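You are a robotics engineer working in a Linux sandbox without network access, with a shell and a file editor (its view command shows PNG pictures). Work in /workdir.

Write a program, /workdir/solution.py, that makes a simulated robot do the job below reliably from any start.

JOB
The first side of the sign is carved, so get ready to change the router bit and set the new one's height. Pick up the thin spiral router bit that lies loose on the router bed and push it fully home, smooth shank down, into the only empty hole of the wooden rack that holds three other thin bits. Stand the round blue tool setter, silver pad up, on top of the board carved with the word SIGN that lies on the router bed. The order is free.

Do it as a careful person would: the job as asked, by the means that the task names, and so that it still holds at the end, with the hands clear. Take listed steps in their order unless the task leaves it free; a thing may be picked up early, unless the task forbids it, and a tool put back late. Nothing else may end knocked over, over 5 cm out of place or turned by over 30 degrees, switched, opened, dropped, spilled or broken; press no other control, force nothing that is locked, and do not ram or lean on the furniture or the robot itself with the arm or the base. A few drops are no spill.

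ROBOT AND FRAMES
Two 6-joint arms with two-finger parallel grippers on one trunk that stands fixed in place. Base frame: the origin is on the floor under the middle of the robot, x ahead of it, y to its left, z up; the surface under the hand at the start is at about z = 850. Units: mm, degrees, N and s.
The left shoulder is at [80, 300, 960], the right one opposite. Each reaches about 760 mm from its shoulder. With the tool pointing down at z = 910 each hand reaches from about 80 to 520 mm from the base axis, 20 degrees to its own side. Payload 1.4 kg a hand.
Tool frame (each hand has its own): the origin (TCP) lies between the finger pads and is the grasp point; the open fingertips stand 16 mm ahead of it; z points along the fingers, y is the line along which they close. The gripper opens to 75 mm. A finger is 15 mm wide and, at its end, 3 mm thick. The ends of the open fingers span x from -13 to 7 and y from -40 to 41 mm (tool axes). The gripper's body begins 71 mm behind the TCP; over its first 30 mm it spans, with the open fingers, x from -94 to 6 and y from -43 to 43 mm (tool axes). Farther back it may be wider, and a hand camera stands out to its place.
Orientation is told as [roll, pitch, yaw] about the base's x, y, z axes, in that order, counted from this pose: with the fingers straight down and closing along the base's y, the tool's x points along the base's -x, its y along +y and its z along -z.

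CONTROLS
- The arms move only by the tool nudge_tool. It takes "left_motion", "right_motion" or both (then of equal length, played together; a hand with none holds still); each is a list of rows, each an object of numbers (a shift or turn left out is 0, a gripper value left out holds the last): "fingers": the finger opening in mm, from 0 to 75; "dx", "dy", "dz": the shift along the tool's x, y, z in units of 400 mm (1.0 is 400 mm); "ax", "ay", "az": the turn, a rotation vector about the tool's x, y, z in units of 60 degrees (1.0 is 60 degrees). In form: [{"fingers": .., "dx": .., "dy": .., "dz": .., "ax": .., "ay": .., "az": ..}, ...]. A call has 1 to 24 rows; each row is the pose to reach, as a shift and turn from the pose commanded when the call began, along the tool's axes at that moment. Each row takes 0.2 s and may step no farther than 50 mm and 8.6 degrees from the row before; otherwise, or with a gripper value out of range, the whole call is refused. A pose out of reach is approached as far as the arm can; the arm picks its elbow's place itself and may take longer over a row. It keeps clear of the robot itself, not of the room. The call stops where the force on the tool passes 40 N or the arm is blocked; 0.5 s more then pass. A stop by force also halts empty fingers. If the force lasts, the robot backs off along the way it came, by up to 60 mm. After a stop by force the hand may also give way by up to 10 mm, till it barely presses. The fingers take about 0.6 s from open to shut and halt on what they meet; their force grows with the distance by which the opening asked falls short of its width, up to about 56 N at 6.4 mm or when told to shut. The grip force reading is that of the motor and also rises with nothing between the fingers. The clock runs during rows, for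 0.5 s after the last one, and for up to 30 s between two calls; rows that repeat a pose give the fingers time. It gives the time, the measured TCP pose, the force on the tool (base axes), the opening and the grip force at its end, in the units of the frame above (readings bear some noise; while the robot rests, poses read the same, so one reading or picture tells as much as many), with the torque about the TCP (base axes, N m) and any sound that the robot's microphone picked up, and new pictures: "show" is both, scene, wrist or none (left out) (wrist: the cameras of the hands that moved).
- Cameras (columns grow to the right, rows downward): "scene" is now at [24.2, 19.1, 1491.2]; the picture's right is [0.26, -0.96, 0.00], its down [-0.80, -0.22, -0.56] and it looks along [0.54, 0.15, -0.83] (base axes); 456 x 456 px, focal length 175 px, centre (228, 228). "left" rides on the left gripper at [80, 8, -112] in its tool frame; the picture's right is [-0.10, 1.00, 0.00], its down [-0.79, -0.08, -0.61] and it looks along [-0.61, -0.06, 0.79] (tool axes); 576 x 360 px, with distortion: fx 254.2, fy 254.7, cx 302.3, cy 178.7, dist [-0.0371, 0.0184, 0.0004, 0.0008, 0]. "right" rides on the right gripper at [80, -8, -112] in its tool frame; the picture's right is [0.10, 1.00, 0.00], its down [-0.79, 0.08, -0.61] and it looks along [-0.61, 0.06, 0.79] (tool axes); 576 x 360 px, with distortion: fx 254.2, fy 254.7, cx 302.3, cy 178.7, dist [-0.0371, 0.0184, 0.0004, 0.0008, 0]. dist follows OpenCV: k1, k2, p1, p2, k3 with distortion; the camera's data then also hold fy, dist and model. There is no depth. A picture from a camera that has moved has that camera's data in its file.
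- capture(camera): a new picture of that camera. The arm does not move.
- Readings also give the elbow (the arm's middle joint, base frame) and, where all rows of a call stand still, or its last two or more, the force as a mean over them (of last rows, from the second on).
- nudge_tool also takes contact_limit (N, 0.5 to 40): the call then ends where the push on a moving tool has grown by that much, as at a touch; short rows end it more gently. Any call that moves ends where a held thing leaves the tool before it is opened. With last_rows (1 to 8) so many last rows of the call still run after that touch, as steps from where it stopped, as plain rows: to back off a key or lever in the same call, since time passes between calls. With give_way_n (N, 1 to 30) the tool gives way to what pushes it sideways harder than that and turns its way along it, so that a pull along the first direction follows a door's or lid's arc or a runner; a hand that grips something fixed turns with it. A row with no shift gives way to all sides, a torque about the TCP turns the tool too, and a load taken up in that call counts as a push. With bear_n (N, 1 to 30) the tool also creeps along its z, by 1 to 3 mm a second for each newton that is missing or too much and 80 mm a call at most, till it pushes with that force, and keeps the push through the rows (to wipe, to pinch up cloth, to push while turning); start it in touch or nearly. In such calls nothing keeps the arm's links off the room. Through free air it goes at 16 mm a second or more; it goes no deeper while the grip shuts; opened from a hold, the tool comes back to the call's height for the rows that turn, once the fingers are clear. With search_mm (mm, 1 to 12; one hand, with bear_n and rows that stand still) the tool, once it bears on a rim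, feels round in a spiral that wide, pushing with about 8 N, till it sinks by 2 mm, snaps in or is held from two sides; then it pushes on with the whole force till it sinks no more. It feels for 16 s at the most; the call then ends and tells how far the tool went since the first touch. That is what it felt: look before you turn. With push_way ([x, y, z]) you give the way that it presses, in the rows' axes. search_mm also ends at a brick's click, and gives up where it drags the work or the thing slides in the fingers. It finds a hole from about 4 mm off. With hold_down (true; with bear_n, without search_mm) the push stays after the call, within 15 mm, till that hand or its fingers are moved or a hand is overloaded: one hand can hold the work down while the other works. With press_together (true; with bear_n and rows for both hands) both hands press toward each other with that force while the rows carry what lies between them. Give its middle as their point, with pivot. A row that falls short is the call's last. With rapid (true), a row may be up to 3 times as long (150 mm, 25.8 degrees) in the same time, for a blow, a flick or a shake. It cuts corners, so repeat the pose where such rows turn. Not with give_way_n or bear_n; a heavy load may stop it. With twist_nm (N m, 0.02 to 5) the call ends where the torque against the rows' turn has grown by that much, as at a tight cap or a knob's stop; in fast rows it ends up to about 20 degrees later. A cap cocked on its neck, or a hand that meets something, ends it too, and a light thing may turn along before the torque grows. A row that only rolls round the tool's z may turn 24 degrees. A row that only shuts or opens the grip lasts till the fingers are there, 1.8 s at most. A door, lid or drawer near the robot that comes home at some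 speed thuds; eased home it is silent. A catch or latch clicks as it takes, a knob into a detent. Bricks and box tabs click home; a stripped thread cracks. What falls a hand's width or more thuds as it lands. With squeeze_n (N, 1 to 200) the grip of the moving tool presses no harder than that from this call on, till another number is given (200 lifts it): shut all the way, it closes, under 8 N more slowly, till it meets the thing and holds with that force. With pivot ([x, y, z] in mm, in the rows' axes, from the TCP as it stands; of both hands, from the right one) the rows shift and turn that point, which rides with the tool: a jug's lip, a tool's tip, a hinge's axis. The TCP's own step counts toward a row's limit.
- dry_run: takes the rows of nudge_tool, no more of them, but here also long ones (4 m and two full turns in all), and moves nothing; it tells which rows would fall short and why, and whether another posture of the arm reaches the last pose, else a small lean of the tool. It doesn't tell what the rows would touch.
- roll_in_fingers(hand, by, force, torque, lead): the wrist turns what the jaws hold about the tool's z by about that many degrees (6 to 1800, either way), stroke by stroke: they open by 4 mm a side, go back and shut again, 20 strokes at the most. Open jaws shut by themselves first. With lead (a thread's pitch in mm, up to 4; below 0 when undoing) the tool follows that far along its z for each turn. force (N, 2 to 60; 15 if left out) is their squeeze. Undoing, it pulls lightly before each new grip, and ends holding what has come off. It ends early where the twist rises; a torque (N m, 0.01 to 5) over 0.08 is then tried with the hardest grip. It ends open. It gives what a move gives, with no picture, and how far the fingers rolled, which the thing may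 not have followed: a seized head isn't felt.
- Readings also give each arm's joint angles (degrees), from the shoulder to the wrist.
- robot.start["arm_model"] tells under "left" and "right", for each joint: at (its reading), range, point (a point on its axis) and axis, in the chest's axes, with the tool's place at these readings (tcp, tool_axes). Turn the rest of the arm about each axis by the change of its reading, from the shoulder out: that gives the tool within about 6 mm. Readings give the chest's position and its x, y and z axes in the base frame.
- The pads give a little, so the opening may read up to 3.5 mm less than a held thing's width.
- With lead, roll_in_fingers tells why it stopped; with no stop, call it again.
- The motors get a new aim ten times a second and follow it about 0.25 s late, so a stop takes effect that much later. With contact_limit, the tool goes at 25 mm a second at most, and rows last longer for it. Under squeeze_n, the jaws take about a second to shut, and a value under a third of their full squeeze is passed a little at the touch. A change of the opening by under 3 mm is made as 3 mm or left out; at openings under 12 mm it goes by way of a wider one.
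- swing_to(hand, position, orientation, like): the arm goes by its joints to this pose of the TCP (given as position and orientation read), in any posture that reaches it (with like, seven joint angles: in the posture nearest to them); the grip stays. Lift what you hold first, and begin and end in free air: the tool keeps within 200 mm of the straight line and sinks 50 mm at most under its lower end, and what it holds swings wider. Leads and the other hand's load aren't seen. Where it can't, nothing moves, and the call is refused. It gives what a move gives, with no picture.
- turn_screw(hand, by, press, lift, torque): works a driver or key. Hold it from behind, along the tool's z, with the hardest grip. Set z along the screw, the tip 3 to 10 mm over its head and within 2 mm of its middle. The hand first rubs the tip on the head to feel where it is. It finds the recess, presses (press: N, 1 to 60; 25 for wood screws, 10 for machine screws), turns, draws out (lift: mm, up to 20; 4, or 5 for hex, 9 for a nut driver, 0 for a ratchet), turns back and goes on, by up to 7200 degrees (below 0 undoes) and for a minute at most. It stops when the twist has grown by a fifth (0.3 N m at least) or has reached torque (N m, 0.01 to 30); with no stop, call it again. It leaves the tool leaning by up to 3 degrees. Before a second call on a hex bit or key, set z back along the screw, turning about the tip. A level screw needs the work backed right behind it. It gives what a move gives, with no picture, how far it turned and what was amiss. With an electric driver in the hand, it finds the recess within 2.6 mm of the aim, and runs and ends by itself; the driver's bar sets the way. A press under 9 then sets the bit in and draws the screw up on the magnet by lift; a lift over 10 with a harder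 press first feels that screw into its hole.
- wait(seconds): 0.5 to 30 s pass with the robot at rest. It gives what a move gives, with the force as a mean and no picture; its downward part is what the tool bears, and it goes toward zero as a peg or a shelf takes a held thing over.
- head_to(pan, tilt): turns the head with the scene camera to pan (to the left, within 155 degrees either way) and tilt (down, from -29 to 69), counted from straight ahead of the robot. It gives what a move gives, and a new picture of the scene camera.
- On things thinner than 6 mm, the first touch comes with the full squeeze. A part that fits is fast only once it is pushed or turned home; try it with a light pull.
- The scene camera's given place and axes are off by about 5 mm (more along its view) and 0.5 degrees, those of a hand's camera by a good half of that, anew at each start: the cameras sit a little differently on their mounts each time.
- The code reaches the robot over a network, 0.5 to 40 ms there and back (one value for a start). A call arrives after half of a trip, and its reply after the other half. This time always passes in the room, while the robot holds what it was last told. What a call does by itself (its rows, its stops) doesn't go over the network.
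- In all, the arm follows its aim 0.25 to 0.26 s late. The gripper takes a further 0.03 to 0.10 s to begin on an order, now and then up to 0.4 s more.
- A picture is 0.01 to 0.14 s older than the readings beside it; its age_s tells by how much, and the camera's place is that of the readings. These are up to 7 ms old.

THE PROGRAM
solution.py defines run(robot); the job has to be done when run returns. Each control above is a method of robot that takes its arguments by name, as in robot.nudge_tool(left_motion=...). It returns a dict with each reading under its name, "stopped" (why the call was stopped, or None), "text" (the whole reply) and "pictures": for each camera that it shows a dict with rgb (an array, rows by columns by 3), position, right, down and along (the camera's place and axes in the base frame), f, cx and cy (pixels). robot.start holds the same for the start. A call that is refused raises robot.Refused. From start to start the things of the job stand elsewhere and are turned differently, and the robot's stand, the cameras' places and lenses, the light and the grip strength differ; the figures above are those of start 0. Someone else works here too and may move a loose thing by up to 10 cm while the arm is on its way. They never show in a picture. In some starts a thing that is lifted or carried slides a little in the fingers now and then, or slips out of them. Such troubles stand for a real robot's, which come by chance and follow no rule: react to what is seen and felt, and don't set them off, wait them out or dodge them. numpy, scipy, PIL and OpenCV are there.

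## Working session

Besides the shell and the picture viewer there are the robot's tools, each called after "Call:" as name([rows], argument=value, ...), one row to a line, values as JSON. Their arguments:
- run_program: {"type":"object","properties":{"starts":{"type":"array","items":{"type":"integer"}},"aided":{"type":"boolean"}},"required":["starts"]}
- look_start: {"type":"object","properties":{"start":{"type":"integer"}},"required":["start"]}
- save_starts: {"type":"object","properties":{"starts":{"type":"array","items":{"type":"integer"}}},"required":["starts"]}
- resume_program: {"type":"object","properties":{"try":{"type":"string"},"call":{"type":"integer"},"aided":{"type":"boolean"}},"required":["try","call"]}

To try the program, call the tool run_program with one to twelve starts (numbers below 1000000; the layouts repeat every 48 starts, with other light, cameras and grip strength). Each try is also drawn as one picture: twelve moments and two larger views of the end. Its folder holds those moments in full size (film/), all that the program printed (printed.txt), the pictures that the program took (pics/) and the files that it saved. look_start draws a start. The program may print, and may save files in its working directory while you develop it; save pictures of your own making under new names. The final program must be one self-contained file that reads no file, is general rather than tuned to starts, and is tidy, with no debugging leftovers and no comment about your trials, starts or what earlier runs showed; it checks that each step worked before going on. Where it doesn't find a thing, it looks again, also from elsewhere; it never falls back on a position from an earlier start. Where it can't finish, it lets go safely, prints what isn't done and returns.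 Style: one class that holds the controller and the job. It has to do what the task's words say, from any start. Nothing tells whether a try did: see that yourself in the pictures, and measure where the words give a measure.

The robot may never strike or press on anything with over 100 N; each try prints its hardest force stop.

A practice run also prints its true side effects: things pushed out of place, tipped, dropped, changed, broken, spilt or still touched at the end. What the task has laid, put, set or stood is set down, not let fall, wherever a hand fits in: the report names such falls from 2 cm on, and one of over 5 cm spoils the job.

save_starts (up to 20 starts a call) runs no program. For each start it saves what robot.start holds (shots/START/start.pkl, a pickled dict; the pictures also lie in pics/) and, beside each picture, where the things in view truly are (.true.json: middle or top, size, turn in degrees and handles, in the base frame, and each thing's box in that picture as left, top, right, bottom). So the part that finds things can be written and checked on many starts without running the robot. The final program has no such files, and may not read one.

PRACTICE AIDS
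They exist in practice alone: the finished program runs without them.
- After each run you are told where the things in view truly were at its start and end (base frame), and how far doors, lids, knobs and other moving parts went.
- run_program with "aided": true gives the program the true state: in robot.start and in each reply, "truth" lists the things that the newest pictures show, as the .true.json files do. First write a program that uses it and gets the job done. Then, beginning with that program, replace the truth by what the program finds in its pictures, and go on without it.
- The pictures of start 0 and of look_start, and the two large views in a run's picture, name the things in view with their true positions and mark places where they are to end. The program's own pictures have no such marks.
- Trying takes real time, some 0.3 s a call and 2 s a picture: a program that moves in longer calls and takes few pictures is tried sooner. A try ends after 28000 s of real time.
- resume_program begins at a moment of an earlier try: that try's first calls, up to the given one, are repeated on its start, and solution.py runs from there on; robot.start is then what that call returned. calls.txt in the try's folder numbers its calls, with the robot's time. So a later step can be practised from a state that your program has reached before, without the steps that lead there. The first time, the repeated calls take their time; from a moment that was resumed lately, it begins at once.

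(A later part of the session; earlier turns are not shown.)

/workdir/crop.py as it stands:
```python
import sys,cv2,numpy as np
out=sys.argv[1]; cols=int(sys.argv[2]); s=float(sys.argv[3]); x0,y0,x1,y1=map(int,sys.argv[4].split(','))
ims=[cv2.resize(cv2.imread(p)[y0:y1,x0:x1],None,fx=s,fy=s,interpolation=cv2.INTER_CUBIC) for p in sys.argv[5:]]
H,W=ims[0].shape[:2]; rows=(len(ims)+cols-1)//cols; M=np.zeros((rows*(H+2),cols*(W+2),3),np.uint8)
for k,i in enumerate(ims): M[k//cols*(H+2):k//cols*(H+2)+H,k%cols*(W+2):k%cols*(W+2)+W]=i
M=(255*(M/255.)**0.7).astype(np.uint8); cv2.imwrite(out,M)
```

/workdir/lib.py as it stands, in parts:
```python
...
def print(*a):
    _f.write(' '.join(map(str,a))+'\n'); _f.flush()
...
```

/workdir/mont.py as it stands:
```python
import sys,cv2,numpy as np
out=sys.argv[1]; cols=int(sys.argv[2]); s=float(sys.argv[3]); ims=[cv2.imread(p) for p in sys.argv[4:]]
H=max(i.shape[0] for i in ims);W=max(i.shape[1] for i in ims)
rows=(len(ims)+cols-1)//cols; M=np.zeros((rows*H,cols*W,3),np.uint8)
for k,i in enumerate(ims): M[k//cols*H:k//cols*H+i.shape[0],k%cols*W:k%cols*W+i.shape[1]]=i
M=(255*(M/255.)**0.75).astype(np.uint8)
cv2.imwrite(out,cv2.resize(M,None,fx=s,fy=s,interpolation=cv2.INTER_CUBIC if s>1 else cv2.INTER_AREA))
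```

Call:
run_program(starts=[1,5,7,17,22,29,34,35], aided=true)

```text
start 1: the program ran to its end; ended at 22 s after 22 calls; force stops 0; side effects: none; picture: runs/012_start1/film.png
truly, at the start (base frame, mm): front bit rack hole top [480.0, -328.0, 854.0], turned 180.0 degrees; tool setter middle [554.0, 141.0, 858.0], turned -54.0 degrees; carved sign middle [478.0, 378.0, 856.0], turned -54.0 degrees; bit rack middle [480.0, -370.0, 860.0], turned 180.0 degrees; tool setter pad middle [554.0, 141.0, 868.0], slid to -0.0 (shut 0.0, open 3.0); pin block middle [655.0, -175.0, 860.0], turned -90.0 degrees; collet spanner middle [673.0, -398.0, 852.0], turned 0.0 degrees; forward jog key middle [620.0, -503.0, 903.0], slid to -0.0 (shut 0.0, open 3.0); left jog key middle [645.0, -476.0, 903.0], slid to -0.0 (shut 0.0, open 3.0); wing nut middle [659.0, 121.0, 876.0], turned -90.0 degrees; hold-down clamp middle [661.0, 121.0, 860.0], turned 91.0 degrees; clamp bolt middle [659.0, 121.0, 863.0], turned -90.0 degrees; down jog key middle [616.0, -558.0, 903.0], slid to -0.0 (shut 0.0, open 3.0); right jog key middle [645.0, -530.0, 903.0], slid to -0.0 (shut 0.0, open 3.0); back jog key middle [670.0, -503.0, 903.0], slid to -0.0 (shut 0.0, open 3.0); marker pen middle [744.0, -278.0, 859.0], turned -84.0 degrees
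truly, at the end (base frame, mm): front bit rack hole top [480.0, -328.0, 854.0], turned 180.0 degrees; tool setter middle [554.0, 141.0, 858.0], turned -54.0 degrees; carved sign middle [478.0, 378.0, 856.0], turned -54.0 degrees; engraving router bit middle [480.0, -356.0, 873.0], turned 180.0 degrees; bit rack middle [480.0, -370.0, 860.0], turned 180.0 degrees; ball-nose router bit middle [480.0, -384.0, 873.0], turned 180.0 degrees; fine router bit middle [480.0, -412.0, 873.0], turned 180.0 degrees; locating pin middle [610.0, -175.0, 876.0], turned -90.0 degrees; collet spanner middle [673.0, -398.0, 852.0], turned 0.0 degrees; pin block middle [655.0, -175.0, 860.0], turned -90.0 degrees; tool setter pad middle [554.0, 141.0, 868.0], slid to -0.0 (shut 0.0, open 3.0); marker pen middle [744.0, -278.0, 859.0], turned -84.0 degrees; home key middle [699.0, -503.0, 903.0], slid to -0.0 (shut 0.0, open 3.0); wing nut middle [659.0, 121.0, 876.0], turned -90.0 degrees; hold-down clamp middle [661.0, 121.0, 860.0], turned 91.0 degrees; program dial middle [635.0, -615.0, 909.0], turned to 180.0 degrees (shut 0.0, open 180.0)
truly, parts that move: tool setter pad slides from 0 (shut) to 3 (open) mm: -0 at the start, -0 to -0 on the way, -0 at the end; forward jog key slides from 0 (shut) to 3 (open) mm: -0 at the start, -0 to -0 on the way, -0 at the end; left jog key slides from 0 (shut) to 3 (open) mm: -0 at the start, -0 to -0 on the way, -0 at the end; down jog key slides from 0 (shut) to 3 (open) mm: -0 at the start, -0 to -0 on the way, -0 at the end; right jog key slides from 0 (shut) to 3 (open) mm: -0 at the start, -0 to -0 on the way, -0 at the end; back jog key slides from 0 (shut) to 3 (open) mm: -0 at the start, -0 to -0 on the way, -0 at the end; home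 key slides from 0 (shut) to 3 (open) mm: -0 at the start, -0 to -0 on the way, -0 at the end; program dial turns from 0 (shut) to 180 (open) degrees: 180 at the start, 180 to 180 on the way, 180 at the end

start 5: the program ran to its end; ended at 20 s after 22 calls; force stops 0; side effects: none; picture: runs/012_start5/film.png
truly, at the start (base frame, mm): front bit rack hole top [580.0, -278.0, 854.0], turned 180.0 degrees; tool setter middle [585.0, 99.0, 858.0], turned 4.0 degrees; carved sign middle [622.0, 383.0, 856.0], turned 147.0 degrees; bit rack middle [580.0, -320.0, 860.0], turned 180.0 degrees; tool setter pad middle [585.0, 99.0, 868.0], slid to -0.0 (shut 0.0, open 3.0); collet spanner middle [773.0, -348.0, 852.0], turned 0.0 degrees; hold-down clamp middle [761.0, 171.0, 860.0], turned 91.0 degrees; pin block middle [755.0, -125.0, 860.0], turned -90.0 degrees; program dial middle [735.0, -565.0, 909.0], turned to 180.0 degrees (shut 0.0, open 180.0)
truly, at the end (base frame, mm): spiral router bit middle [569.0, -180.0, 852.0], turned 90.0 degrees; front bit rack hole top [580.0, -278.0, 854.0], turned 180.0 degrees; tool setter middle [585.0, 99.0, 858.0], turned 4.0 degrees; carved sign middle [622.0, 383.0, 856.0], turned 147.0 degrees; engraving router bit middle [580.0, -306.0, 873.0], turned 180.0 degrees; bit rack middle [580.0, -320.0, 860.0], turned 180.0 degrees; ball-nose router bit middle [580.0, -334.0, 873.0], turned 180.0 degrees; fine router bit middle [580.0, -362.0, 873.0], turned 180.0 degrees; wing nut middle [759.0, 171.0, 876.0], turned -90.0 degrees; hold-down clamp middle [761.0, 171.0, 860.0], turned 91.0 degrees; clamp bolt middle [759.0, 171.0, 863.0], turned -90.0 degrees; pin block middle [755.0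, -125.0, 860.0], turned -90.0 degrees; tool setter pad middle [585.0, 99.0, 868.0], slid to -0.0 (shut 0.0, open 3.0); forward jog key middle [720.0, -453.0, 903.0], slid to -0.0 (shut 0.0, open 3.0); left jog key middle [745.0, -426.0, 903.0], slid to -0.0 (shut 0.0, open 3.0); collet spanner middle [773.0, -348.0, 852.0], turned 0.0 degrees
truly, parts that move: tool setter pad slides from 0 (shut) to 3 (open) mm: -0 at the start, -0 to -0 on the way, -0 at the end; program dial turns from 0 (shut) to 180 (open) degrees: 180 at the start, 180 to 180 on the way, 180 at the end; left jog key slides from 0 (shut) to 3 (open) mm: -0 at the start, -0 to -0 on the way, -0 at the end; forward jog key slides from 0 (shut) to 3 (open) mm: -0 at the start, -0 to -0 on the way, -0 at the end; back jog key slides from 0 (shut) to 3 (open) mm: -0 at the start, -0 to -0 on the way, -0 at the end; right jog key slides from 0 (shut) to 3 (open) mm: -0 at the start, -0 to -0 on the way, -0 at the end; down jog key slides from 0 (shut) to 3 (open) mm: -0 at the start, -0 to -0 on the way, -0 at the end; home key slides from 0 (shut) to 3 (open) mm: -0 at the start, -0 to -0 on the way, -0 at the end

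start 7: the program ran to its end; ended at 21 s after 22 calls; force stops 0; side effects: none; picture: runs/012_start7/film.png
truly, at the start (base frame, mm): spiral router bit middle [419.0, -130.0, 852.0], turned 90.0 degrees; front bit rack hole top [430.0, -228.0, 854.0], turned 180.0 degrees; tool setter middle [363.0, 170.0, 858.0], turned -18.0 degrees; carved sign middle [372.0, 495.0, 856.0], turned 91.0 degrees; ball-nose router bit middle [430.0, -284.0, 873.0], turned 180.0 degrees; fine router bit middle [430.0, -312.0, 873.0], turned 180.0 degrees; bit rack middle [430.0, -270.0, 860.0], turned 180.0 degrees; engraving router bit middle [430.0, -256.0, 873.0], turned 180.0 degrees; tool setter pad middle [363.0, 170.0, 868.0], slid to -0.0 (shut 0.0, open 3.0); wing nut middle [609.0, 221.0, 876.0], turned -90.0 degrees; hold-down clamp middle [611.0, 221.0, 860.0], turned 91.0 degrees; collet spanner middle [623.0, -298.0, 852.0], turned 0.0 degrees; down jog key middle [566.0, -458.0, 903.0], slid to -0.0 (shut 0.0, open 3.0); right jog key middle [595.0, -430.0, 903.0], slid to -0.0 (shut 0.0, open 3.0); home key middle [649.0, -403.0, 903.0], slid to -0.0 (shut 0.0, open 3.0); locating pin middle [560.0, -75.0, 876.0], turned -90.0 degrees
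truly, at the end (base frame, mm): spiral router bit middle [419.0, -130.0, 852.0], turned 90.0 degrees; tool setter middle [363.0, 170.0, 858.0], turned -18.0 degrees; carved sign middle [372.0, 495.0, 856.0], turned 91.0 degrees; engraving router bit middle [430.0, -256.0, 873.0], turned 180.0 degrees; bit rack middle [430.0, -270.0, 860.0], turned 180.0 degrees; ball-nose router bit middle [430.0, -284.0, 873.0], turned 180.0 degrees; fine router bit middle [430.0, -312.0, 873.0], turned 180.0 degrees; locating pin middle [560.0, -75.0, 876.0], turned -90.0 degrees; collet spanner middle [623.0, -298.0, 852.0], turned 0.0 degrees; pin block middle [605.0, -75.0, 860.0], turned -90.0 degrees; marker pen middle [694.0, -178.0, 859.0], turned -84.0 degrees; program dial middle [585.0, -515.0, 909.0], turned to 180.0 degrees (shut 0.0, open 180.0); tool setter pad middle [363.0, 170.0, 868.0], slid to -0.0 (shut 0.0, open 3.0); wing nut middle [609.0, 221.0, 876.0], turned -90.0 degrees; hold-down clamp middle [611.0, 221.0, 860.0], turned 91.0 degrees; clamp bolt middle [609.0, 221.0, 863.0], turned -90.0 degrees
truly, parts that move: tool setter pad slides from 0 (shut) to 3 (open) mm: -0 at the start, -0 to -0 on the way, -0 at the end; down jog key slides from 0 (shut) to 3 (open) mm: -0 at the start, -0 to -0 on the way, -0 at the end; right jog key slides from 0 (shut) to 3 (open) mm: -0 at the start, -0 to -0 on the way, -0 at the end; home key slides from 0 (shut) to 3 (open) mm: -0 at the start, -0 to -0 on the way, -0 at the end; up jog key slides from 0 (shut) to 3 (open) mm: -0 at the start, -0 to -0 on the way, -0 at the end; program dial turns from 0 (shut) to 180 (open) degrees: 180 at the start, 180 to 180 on the way, 180 at the end; forward jog key slides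 from 0 (shut) to 3 (open) mm: -0 at the start, -0 to -0 on the way, -0 at the end; left jog key slides from 0 (shut) to 3 (open) mm: -0 at the start, -0 to -0 on the way, -0 at the end

start 17: the program ran to its end; ended at 18 s after 22 calls; force stops 0; side effects: none; picture: runs/012_start17/film.png
truly, at the start (base frame, mm): front bit rack hole top [580.0, -278.0, 854.0], turned 180.0 degrees; tool setter middle [443.0, 200.0, 858.0], turned 171.0 degrees; carved sign middle [669.0, 344.0, 856.0], turned 84.0 degrees; tool setter pad middle [443.0, 200.0, 868.0], slid to -0.0 (shut 0.0, open 3.0); bit rack middle [580.0, -320.0, 860.0], turned 180.0 degrees; locating pin middle [710.0, -125.0, 876.0], turned -90.0 degrees; collet spanner middle [773.0, -348.0, 852.0], turned 0.0 degrees; hold-down clamp middle [761.0, 171.0, 860.0], turned 91.0 degrees; pin block middle [755.0, -125.0, 860.0], turned -90.0 degrees
truly, at the end (base frame, mm): spiral router bit middle [569.0, -180.0, 852.0], turned 90.0 degrees; front bit rack hole top [580.0, -278.0, 854.0], turned 180.0 degrees; tool setter middle [443.0, 200.0, 858.0], turned 171.0 degrees; carved sign middle [669.0, 344.0, 856.0], turned 84.0 degrees; engraving router bit middle [580.0, -306.0, 873.0], turned 180.0 degrees; bit rack middle [580.0, -320.0, 860.0], turned 180.0 degrees; ball-nose router bit middle [580.0, -334.0, 873.0], turned 180.0 degrees; fine router bit middle [580.0, -362.0, 873.0], turned 180.0 degrees; wing nut middle [759.0, 171.0, 876.0], turned -90.0 degrees; hold-down clamp middle [761.0, 171.0, 860.0], turned 91.0 degrees; clamp bolt middle [759.0, 171.0, 863.0], turned -90.0 degrees; tool setter pad middle [443.0, 200.0, 868.0], slid to -0.0 (shut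 0.0, open 3.0); pin block middle [755.0, -125.0, 860.0], turned -90.0 degrees; forward jog key middle [720.0, -453.0, 903.0], slid to -0.0 (shut 0.0, open 3.0); left jog key middle [745.0, -426.0, 903.0], slid to -0.0 (shut 0.0, open 3.0); collet spanner middle [773.0, -348.0, 852.0], turned 0.0 degrees
truly, parts that move: tool setter pad slides from 0 (shut) to 3 (open) mm: -0 at the start, -0 to -0 on the way, -0 at the end; left jog key slides from 0 (shut) to 3 (open) mm: -0 at the start, -0 to -0 on the way, -0 at the end; forward jog key slides from 0 (shut) to 3 (open) mm: -0 at the start, -0 to -0 on the way, -0 at the end; back jog key slides from 0 (shut) to 3 (open) mm: -0 at the start, -0 to -0 on the way, -0 at the end; right jog key slides from 0 (shut) to 3 (open) mm: -0 at the start, -0 to -0 on the way, -0 at the end; down jog key slides from 0 (shut) to 3 (open) mm: -0 at the start, -0 to -0 on the way, -0 at the end; home key slides from 0 (shut) to 3 (open) mm: -0 at the start, -0 to -0 on the way, -0 at the end

start 22: the program ran to its end; ended at 20 s after 22 calls; force stops 0; side effects: none; picture: runs/012_start22/film.png
truly, at the start (base frame, mm): spiral router bit middle [419.0, -230.0, 852.0], turned 90.0 degrees; front bit rack hole top [430.0, -328.0, 854.0], turned 180.0 degrees; tool setter middle [297.0, 151.0, 858.0], turned 78.0 degrees; carved sign middle [453.0, 326.0, 856.0], turned -101.0 degrees; bit rack middle [430.0, -370.0, 860.0], turned 180.0 degrees; ball-nose router bit middle [430.0, -384.0, 873.0], turned 180.0 degrees; fine router bit middle [430.0, -412.0, 873.0], turned 180.0 degrees; tool setter pad middle [297.0, 151.0, 868.0], slid to -0.0 (shut 0.0, open 3.0); pin block middle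 [605.0, -175.0, 860.0], turned -90.0 degrees; collet spanner middle [623.0, -398.0, 852.0], turned 0.0 degrees; left jog key middle [595.0, -476.0, 903.0], slid to -0.0 (shut 0.0, open 3.0); forward jog key middle [570.0, -503.0, 903.0], slid to -0.0 (shut 0.0, open 3.0); wing nut middle [609.0, 121.0, 876.0], turned -90.0 degrees; hold-down clamp middle [611.0, 121.0, 860.0], turned 91.0 degrees; clamp bolt middle [609.0, 121.0, 863.0], turned -90.0 degrees; back jog key middle [620.0, -503.0, 903.0], slid to -0.0 (shut 0.0, open 3.0)
truly, at the end (base frame, mm): front bit rack hole top [430.0, -328.0, 854.0], turned 180.0 degrees; tool setter middle [297.0, 151.0, 858.0], turned 78.0 degrees; carved sign middle [453.0, 326.0, 856.0], turned -101.0 degrees; engraving router bit middle [430.0, -356.0, 873.0], turned 180.0 degrees; bit rack middle [430.0, -370.0, 860.0], turned 180.0 degrees; ball-nose router bit middle [430.0, -384.0, 873.0], turned 180.0 degrees; fine router bit middle [430.0, -412.0, 873.0], turned 180.0 degrees; locating pin middle [560.0, -175.0, 876.0], turned -90.0 degrees; collet spanner middle [623.0, -398.0, 852.0], turned 0.0 degrees; left jog key middle [595.0, -476.0, 903.0], slid to -0.0 (shut 0.0, open 3.0); pin block middle [605.0, -175.0, 860.0], turned -90.0 degrees; back jog key middle [620.0, -503.0, 903.0], slid to -0.0 (shut 0.0, open 3.0); tool setter pad middle [297.0, 151.0, 868.0], slid to -0.0 (shut 0.0, open 3.0); right jog key middle [595.0, -530.0, 903.0], slid to -0.0 (shut 0.0, open 3.0); marker pen middle [694.0, -278.0, 859.0], turned -84.0 degrees; wing nut middle [609.0, 121.0, 876.0], turned -90.0 degrees
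truly, parts that move: tool setter pad slides from 0 (shut) to 3 (open) mm: -0 at the start, -0 to -0 on the way, -0 at the end; left jog key slides from 0 (shut) to 3 (open) mm: -0 at the start, -0 to -0 on the way, -0 at the end; forward jog key slides from 0 (shut) to 3 (open) mm: -0 at the start, -0 to -0 on the way, -0 at the end; back jog key slides from 0 (shut) to 3 (open) mm: -0 at the start, -0 to -0 on the way, -0 at the end; down jog key slides from 0 (shut) to 3 (open) mm: -0 at the start, -0 to -0 on the way, -0 at the end; right jog key slides from 0 (shut) to 3 (open) mm: -0 at the start, -0 to -0 on the way, -0 at the end

start 29: the program ran to its end; ended at 21 s after 22 calls; force stops 0; side effects: none; picture: runs/012_start29/film.png
truly, at the start (base frame, mm): spiral router bit middle [469.0, -130.0, 852.0], turned 90.0 degrees; front bit rack hole top [480.0, -228.0, 854.0], turned 180.0 degrees; tool setter middle [500.0, 305.0, 858.0], turned -145.0 degrees; carved sign middle [476.0, 502.0, 856.0], turned 55.0 degrees; ball-nose router bit middle [480.0, -284.0, 873.0], turned 180.0 degrees; fine router bit middle [480.0, -312.0, 873.0], turned 180.0 degrees; bit rack middle [480.0, -270.0, 860.0], turned 180.0 degrees; engraving router bit middle [480.0, -256.0, 873.0], turned 180.0 degrees; tool setter pad middle [500.0, 305.0, 868.0], slid to -0.0 (shut 0.0, open 3.0); down jog key middle [616.0, -458.0, 903.0], slid to -0.0 (shut 0.0, open 3.0); hold-down clamp middle [661.0, 221.0, 860.0], turned 91.0 degrees; collet spanner middle [673.0, -298.0, 852.0], turned 0.0 degrees; locating pin middle [610.0, -75.0, 876.0], turned -90.0 degrees; up jog key middle [672.0, -458.0, 903.0], slid to -0.0 (shut 0.0, open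 3.0); program dial middle [635.0, -515.0, 909.0], turned to 180.0 degrees (shut 0.0, open 180.0); locating pin middle [640.0, -75.0, 876.0], turned -90.0 degrees
truly, at the end (base frame, mm): spiral router bit middle [469.0, -130.0, 852.0], turned 90.0 degrees; tool setter middle [500.0, 305.0, 858.0], turned -145.0 degrees; carved sign middle [476.0, 502.0, 856.0], turned 55.0 degrees; engraving router bit middle [480.0, -256.0, 873.0], turned 180.0 degrees; bit rack middle [480.0, -270.0, 860.0], turned 180.0 degrees; ball-nose router bit middle [480.0, -284.0, 873.0], turned 180.0 degrees; fine router bit middle [480.0, -312.0, 873.0], turned 180.0 degrees; locating pin middle [610.0, -75.0, 876.0], turned -90.0 degrees; collet spanner middle [673.0, -298.0, 852.0], turned 0.0 degrees; tool setter pad middle [500.0, 305.0, 868.0], slid to -0.0 (shut 0.0, open 3.0); pin block middle [655.0, -75.0, 860.0], turned -90.0 degrees; marker pen middle [744.0, -178.0, 859.0], turned -84.0 degrees; program dial middle [635.0, -515.0, 909.0], turned to 180.0 degrees (shut 0.0, open 180.0); wing nut middle [659.0, 221.0, 876.0], turned -90.0 degrees; hold-down clamp middle [661.0, 221.0, 860.0], turned 91.0 degrees; pause key middle [708.0, -522.0, 903.0], slid to -0.0 (shut 0.0, open 3.0)
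truly, parts that move: tool setter pad slides from 0 (shut) to 3 (open) mm: -0 at the start, -0 to -0 on the way, -0 at the end; down jog key slides from 0 (shut) to 3 (open) mm: -0 at the start, -0 to -0 on the way, -0 at the end; up jog key slides from 0 (shut) to 3 (open) mm: -0 at the start, -0 to -0 on the way, -0 at the end; program dial turns from 0 (shut) to 180 (open) degrees: 180 at the start, 180 to 180 on the way, 180 at the end; forward jog key slides from 0 (shut) to 3 (open) mm: -0 at the start, -0 to -0 on the way, -0 at the end; left jog key slides from 0 (shut) to 3 (open) mm: -0 at the start, -0 to -0 on the way, -0 at the end; right jog key slides from 0 (shut) to 3 (open) mm: -0 at the start, -0 to -0 on the way, -0 at the end; pause key slides from 0 (shut) to 3 (open) mm: -0 at the start, -0 to -0 on the way, -0 at the end

start 34: the program ran to its end; ended at 19 s after 22 calls; force stops 0; side effects: none; picture: runs/012_start34/film.png
truly, at the start (base frame, mm): spiral router bit middle [619.0, -130.0, 852.0], turned 90.0 degrees; front bit rack hole top [630.0, -228.0, 854.0], turned 180.0 degrees; tool setter middle [512.0, 120.0, 858.0], turned 145.0 degrees; carved sign middle [589.0, 368.0, 856.0], turned 57.0 degrees; tool setter pad middle [512.0, 120.0, 868.0], slid to -0.0 (shut 0.0, open 3.0); bit rack middle [630.0, -270.0, 860.0], turned 180.0 degrees; hold-down clamp middle [811.0, 221.0, 860.0], turned 91.0 degrees; collet spanner middle [823.0, -298.0, 852.0], turned 0.0 degrees; program dial middle [785.0, -515.0, 909.0], turned to 180.0 degrees (shut 0.0, open 180.0)
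truly, at the end (base frame, mm): spiral router bit middle [619.0, -130.0, 852.0], turned 90.0 degrees; front bit rack hole top [630.0, -228.0, 854.0], turned 180.0 degrees; tool setter middle [512.0, 120.0, 858.0], turned 145.0 degrees; carved sign middle [589.0, 368.0, 856.0], turned 57.0 degrees; engraving router bit middle [630.0, -256.0, 873.0], turned 180.0 degrees; bit rack middle [630.0, -270.0, 860.0], turned 180.0 degrees; ball-nose router bit middle [630.0, -284.0, 873.0], turned 180.0 degrees; fine router bit middle [630.0, -312.0, 873.0], turned 180.0 degrees; tool setter pad middle [512.0, 120.0, 868.0], slid to -0.0 (shut 0.0, open 3.0); wing nut middle [809.0, 221.0, 876.0], turned -90.0 degrees; hold-down clamp middle [811.0, 221.0, 860.0], turned 91.0 degrees; pin block middle [805.0, -75.0, 860.0], turned -90.0 degrees; clamp bolt middle [809.0, 221.0, 863.0], turned -90.0 degrees; collet spanner middle [823.0, -298.0, 852.0], turned 0.0 degrees; forward jog key middle [770.0, -403.0, 903.0], slid to -0.0 (shut 0.0, open 3.0); locating pin middle [850.0, -75.0, 876.0], turned -90.0 degrees
truly, parts that move: tool setter pad slides from 0 (shut) to 3 (open) mm: -0 at the start, -0 to -0 on the way, -0 at the end; program dial turns from 0 (shut) to 180 (open) degrees: 180 at the start, 180 to 180 on the way, 180 at the end; left jog key slides from 0 (shut) to 3 (open) mm: -0 at the start, -0 to -0 on the way, -0 at the end; forward jog key slides from 0 (shut) to 3 (open) mm: -0 at the start, -0 to -0 on the way, -0 at the end; back jog key slides from 0 (shut) to 3 (open) mm: -0 at the start, -0 to -0 on the way, -0 at the end; right jog key slides from 0 (shut) to 3 (open) mm: -0 at the start, -0 to -0 on the way, -0 at the end; down jog key slides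 from 0 (shut) to 3 (open) mm: -0 at the start, -0 to -0 on the way, -0 at the end; home key slides from 0 (shut) to 3 (open) mm: -0 at the start, -0 to -0 on the way, -0 at the end

start 35: the program ran to its end; ended at 22 s after 22 calls; force stops 0; side effects: none; picture: runs/012_start35/film.png
truly, at the start (base frame, mm): tool setter middle [557.0, 124.0, 858.0], turned -19.0 degrees; carved sign middle [586.0, 388.0, 856.0], turned -26.0 degrees; bit rack middle [530.0, -370.0, 860.0], turned 180.0 degrees; tool setter pad middle [557.0, 124.0, 868.0], slid to -0.0 (shut 0.0, open 3.0); pin block middle [705.0, -175.0, 860.0], turned -90.0 degrees; locating pin middle [720.0, -175.0, 876.0], turned -90.0 degrees; hold-down clamp middle [711.0, 121.0, 860.0], turned 91.0 degrees; marker pen middle [794.0, -278.0, 859.0], turned -84.0 degrees
truly, at the end (base frame, mm): front bit rack hole top [530.0, -328.0, 854.0], turned 180.0 degrees; tool setter middle [557.0, 124.0, 858.0], turned -19.0 degrees; carved sign middle [586.0, 388.0, 856.0], turned -26.0 degrees; engraving router bit middle [530.0, -356.0, 873.0], turned 180.0 degrees; bit rack middle [530.0, -370.0, 860.0], turned 180.0 degrees; ball-nose router bit middle [530.0, -384.0, 873.0], turned 180.0 degrees; fine router bit middle [530.0, -412.0, 873.0], turned 180.0 degrees; collet spanner middle [723.0, -398.0, 852.0], turned 0.0 degrees; pin block middle [705.0, -175.0, 860.0], turned -90.0 degrees; marker pen middle [794.0, -278.0, 859.0], turned -84.0 degrees; tool setter pad middle [557.0, 124.0, 868.0], slid to -0.0 (shut 0.0, open 3.0); home key middle [749.0, -503.0, 903.0], slid to -0.0 (shut 0.0, open 3.0); wing nut middle [709.0, 121.0, 876.0], turned -90.0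 degrees; hold-down clamp middle [711.0, 121.0, 860.0], turned 91.0 degrees; clamp bolt middle [709.0, 121.0, 863.0], turned -90.0 degrees; program dial middle [685.0, -615.0, 909.0], turned to 180.0 degrees (shut 0.0, open 180.0)
truly, parts that move: tool setter pad slides from 0 (shut) to 3 (open) mm: -0 at the start, -0 to -0 on the way, -0 at the end; forward jog key slides from 0 (shut) to 3 (open) mm: -0 at the start, -0 to -0 on the way, -0 at the end; left jog key slides from 0 (shut) to 3 (open) mm: -0 at the start, -0 to -0 on the way, -0 at the end; back jog key slides from 0 (shut) to 3 (open) mm: -0 at the start, -0 to -0 on the way, -0 at the end; right jog key slides from 0 (shut) to 3 (open) mm: -0 at the start, -0 to -0 on the way, -0 at the end; down jog key slides from 0 (shut) to 3 (open) mm: -0 at the start, -0 to -0 on the way, -0 at the end; home key slides from 0 (shut) to 3 (open) mm: -0 at the start, -0 to -0 on the way, -0 at the end; program dial turns from 0 (shut) to 180 (open) degrees: 180 at the start, 180 to 180 on the way, 180 at the end
```

```bash
cd /workdir; r=runs/012_start; python3 mont.py v/a.png 3 0.8 ${r}1/survey.png ${r}34/survey.png ${r}35/survey.png ${r}1/near.png ${r}34/near.png ${r}35/near.png ${r}1/over.png ${r}34/over.png ${r}35/over.png ${r}1/sign.png ${r}34/sign.png ${r}35/setter.png
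```

```text
(no output)
```

View /workdir/v/a.png

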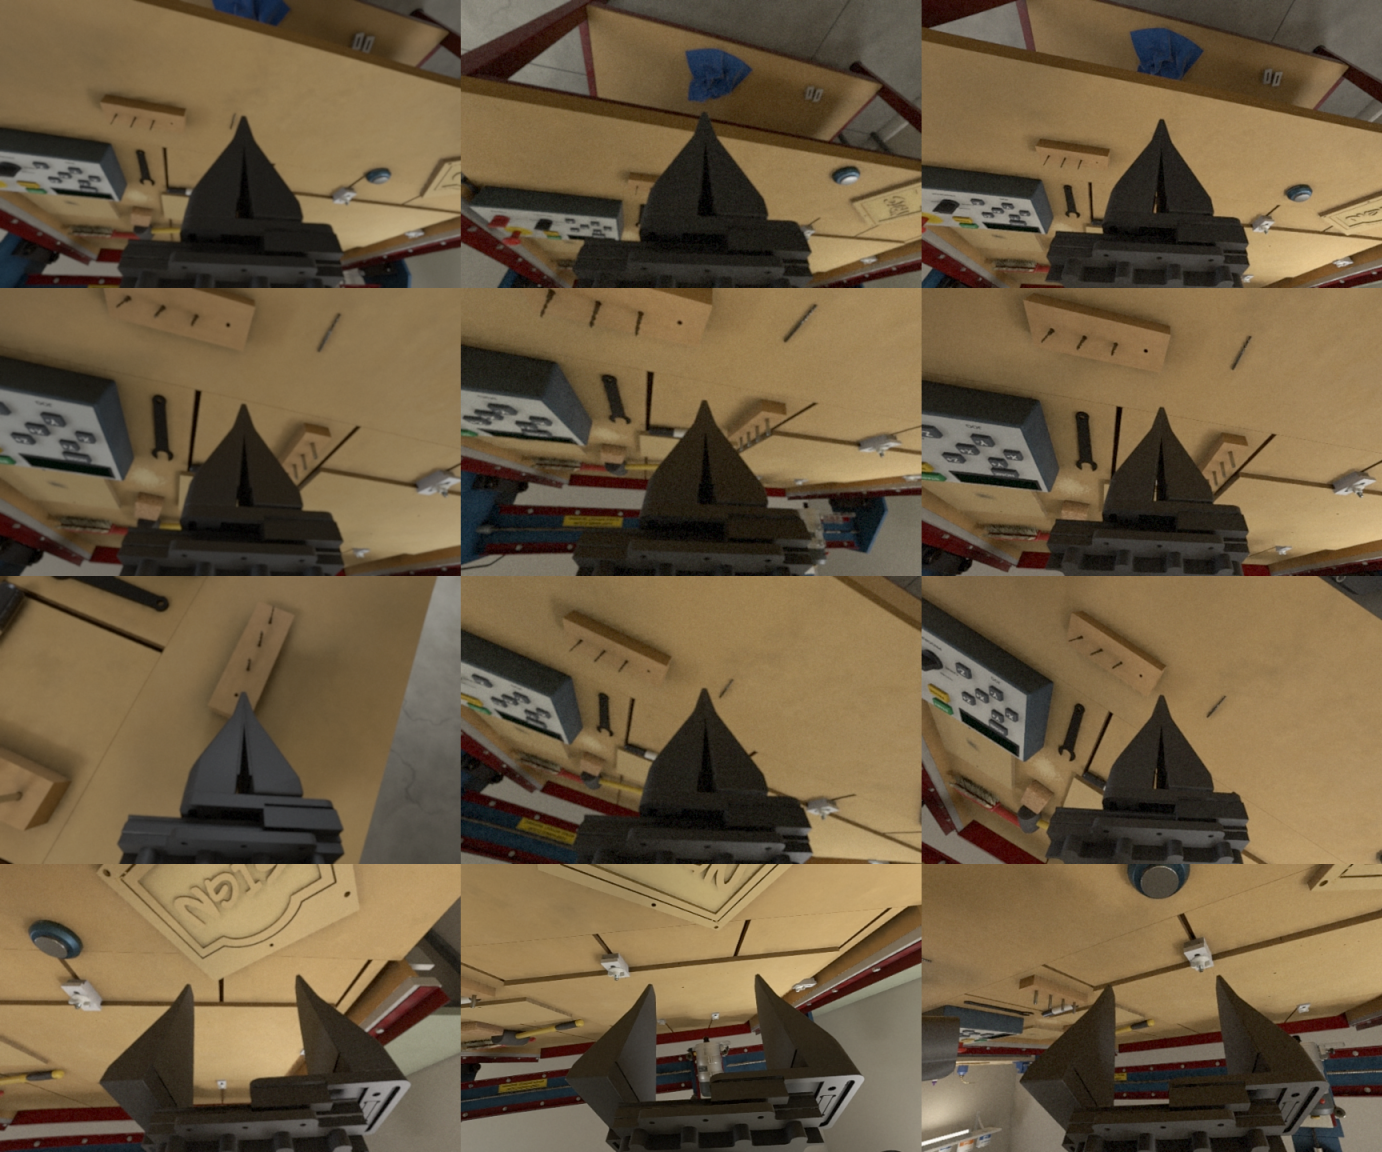

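```bash
cd /workdir; r=runs/012_start; tail -7 ${r}34/log.txt | cut -c1-150; python3 crop.py v/a.png 2 1.7 40,110,440,310 ${r}1/head.png ${r}34/head.png ${r}7/head.png ${r}17/head.png ${r}22/head.png ${r}29/head.png
```

```text
right go [ 619.  -130.   911.6] err [-2.2 -2.8 -4.3] [-0.3  0.8 -0. ] F [12.7, 3.3, 1.8] q [18.6, 54.8, 0.0, 44.6, 47.9, 100.7, 15.4]
right go [ 598.7 -130.   888.9] err [-0.5 -0.7 -3.3] [ 0.   0.7 -0.1] F [10.9, 3.8, 0.6] q [19.9, 44.1, 0.0, 70.8, 27.5, 102.5, 15.8]
right go [ 470. -188.  970.] err [66.8 27.8  1.4] [ 15.2 -22.5 -11. ] F [-7.6, -4.6, -2.9] q [20.8, 57.4, 0.0, 21.1, 85.0, 103.7, 1.5]
right go [ 614.9 -204.1  925.3] err [-75.6  44.1  44.2] [ 65.2 -38.6 -84.1] F [-2.3, -1.8, -2.3] q [20.9, 58.2, 0.0, 20.0, 85.0, 104.1, 0.3]
right go [ 623.5 -217.6  916.3] err [-84.5  56.3  51.3] [ 64.2 -38.3 -82.9] F [-2.6, -2.1, -1.2] q [21.0, 58.3, 0.0, 20.4, 85.0, 104.5, -0.9]
left go [512. 120. 968.] err [-4.4  1.2  4.8] [-0.4  0.3  0.3] F [-6.5, 3.6, -2.9] q [21.6, 33.2, 0.0, 64.4, 56.1, 89.6, 0.4]
left go [ 589.  368. 1006.] err [ 2.6 -5.8  0.2] [ 0.2 -0.6 -0.7] F [-10.7, -1.1, -4.5] q [-6.6, 38.2, 0.0, 52.2, 53.3, 90.2, 0.0]
```

View /workdir/v/a.png

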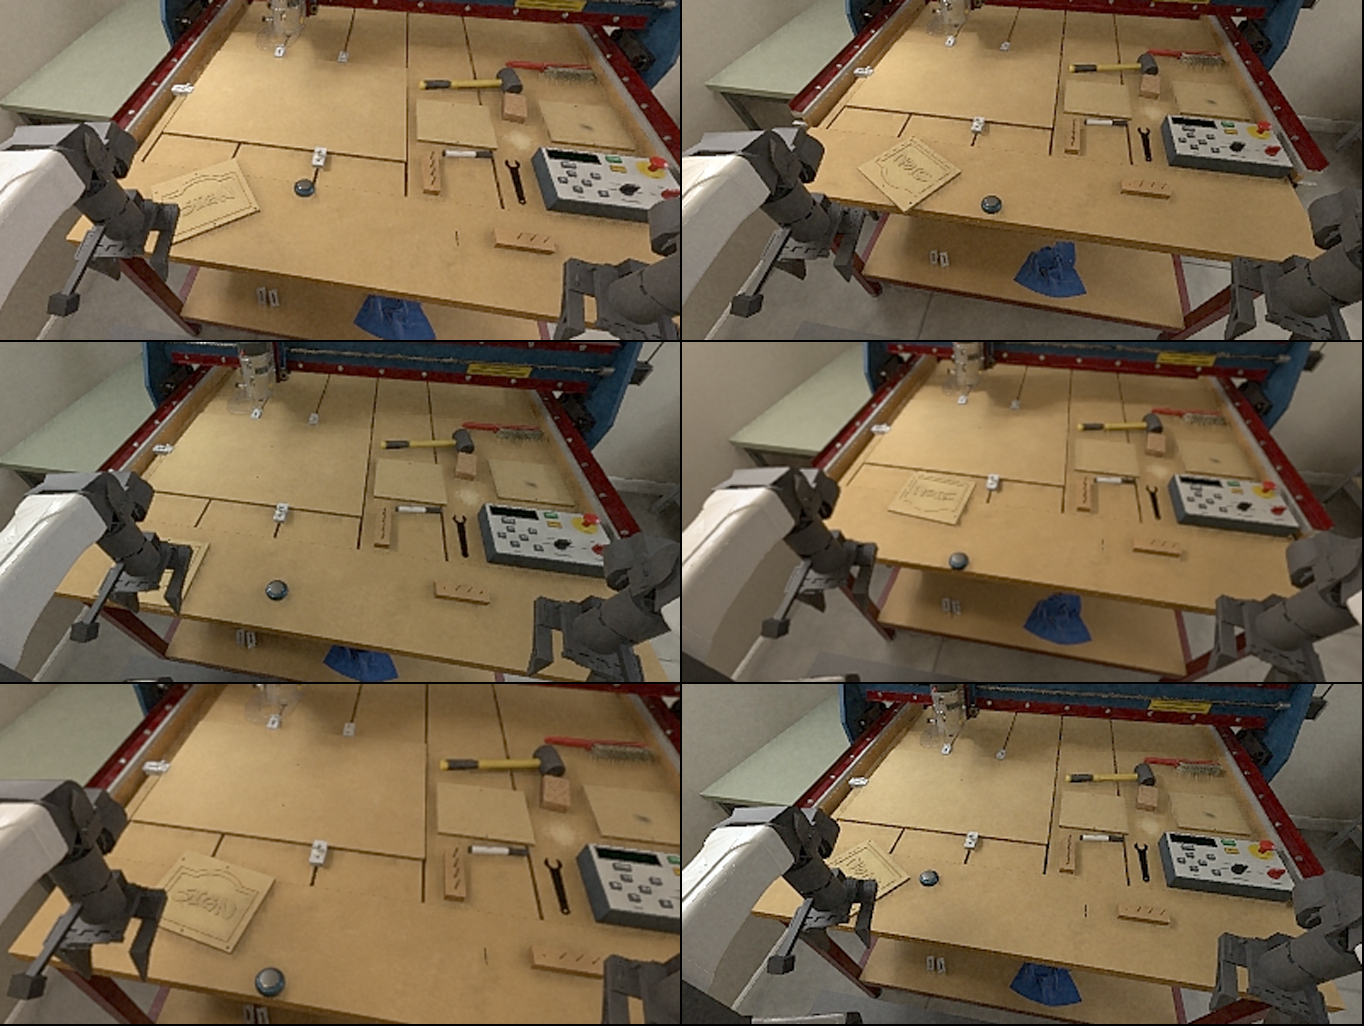

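```bash
cd /workdir; cat > t3.py <<'E'
import cv2,numpy as np,pickle
out=[]
for s,n in [(34,'head'),(7,'head'),(34,'near'),(1,'over'),(17,'near'),(34,'sign')]:
    im=pickle.load(open(f'runs/012_start{s}/{n}.pkl','rb'))['pic']['rgb'].astype(np.float32)
    im=cv2.GaussianBlur(im,(0,0),1.0); L=np.log(im+4)
    rg=L[...,0]-L[...,1]; gb=L[...,1]-L[...,2]
    wood=(rg>.1)&(rg<.4)&(gb>.25)
    hue=(im[...,1]-im[...,2])/np.maximum(im[...,0]-im[...,2],1)
    sat=(im[...,0]-im[...,2])/np.maximum(im[...,0],1)
    print(s,n,np.median(rg[wood]),np.median(gb[wood]),np.median(hue[wood]),np.median(sat[wood]))
    a=np.clip(128+(hue-np.median(hue[wood]))*700,0,255); b=np.clip(128+(sat-np.median(sat[wood]))*700,0,255)
    t=np.hstack([x[130:310,40:440] if n=='head' else x[:180,40:440] for x in(a,b)])
    out.append(t)
cv2.imwrite('v/a.png',np.vstack([np.hstack(out[i:i+2]) for i in (0,2,4)]))
E
python3 t3.py
```

```text
34 head 0.27998972 0.5187175 0.560722 0.57070506
7 head 0.23001361 0.49838495 0.6047655 0.5377803
34 near 0.24883413 0.52781653 0.59159684 0.5674777
1 over 0.2467215 0.5058273 0.5845233 0.55013865
17 near 0.29650164 0.5590801 0.55506146 0.6032706
34 sign 0.23329854 0.5061791 0.60050833 0.5455915[ WARN:0@0.071] global loadsave.cpp:1063 imwrite_ Unsupported depth image for selected encoder is fallbacked to CV_8U.
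```

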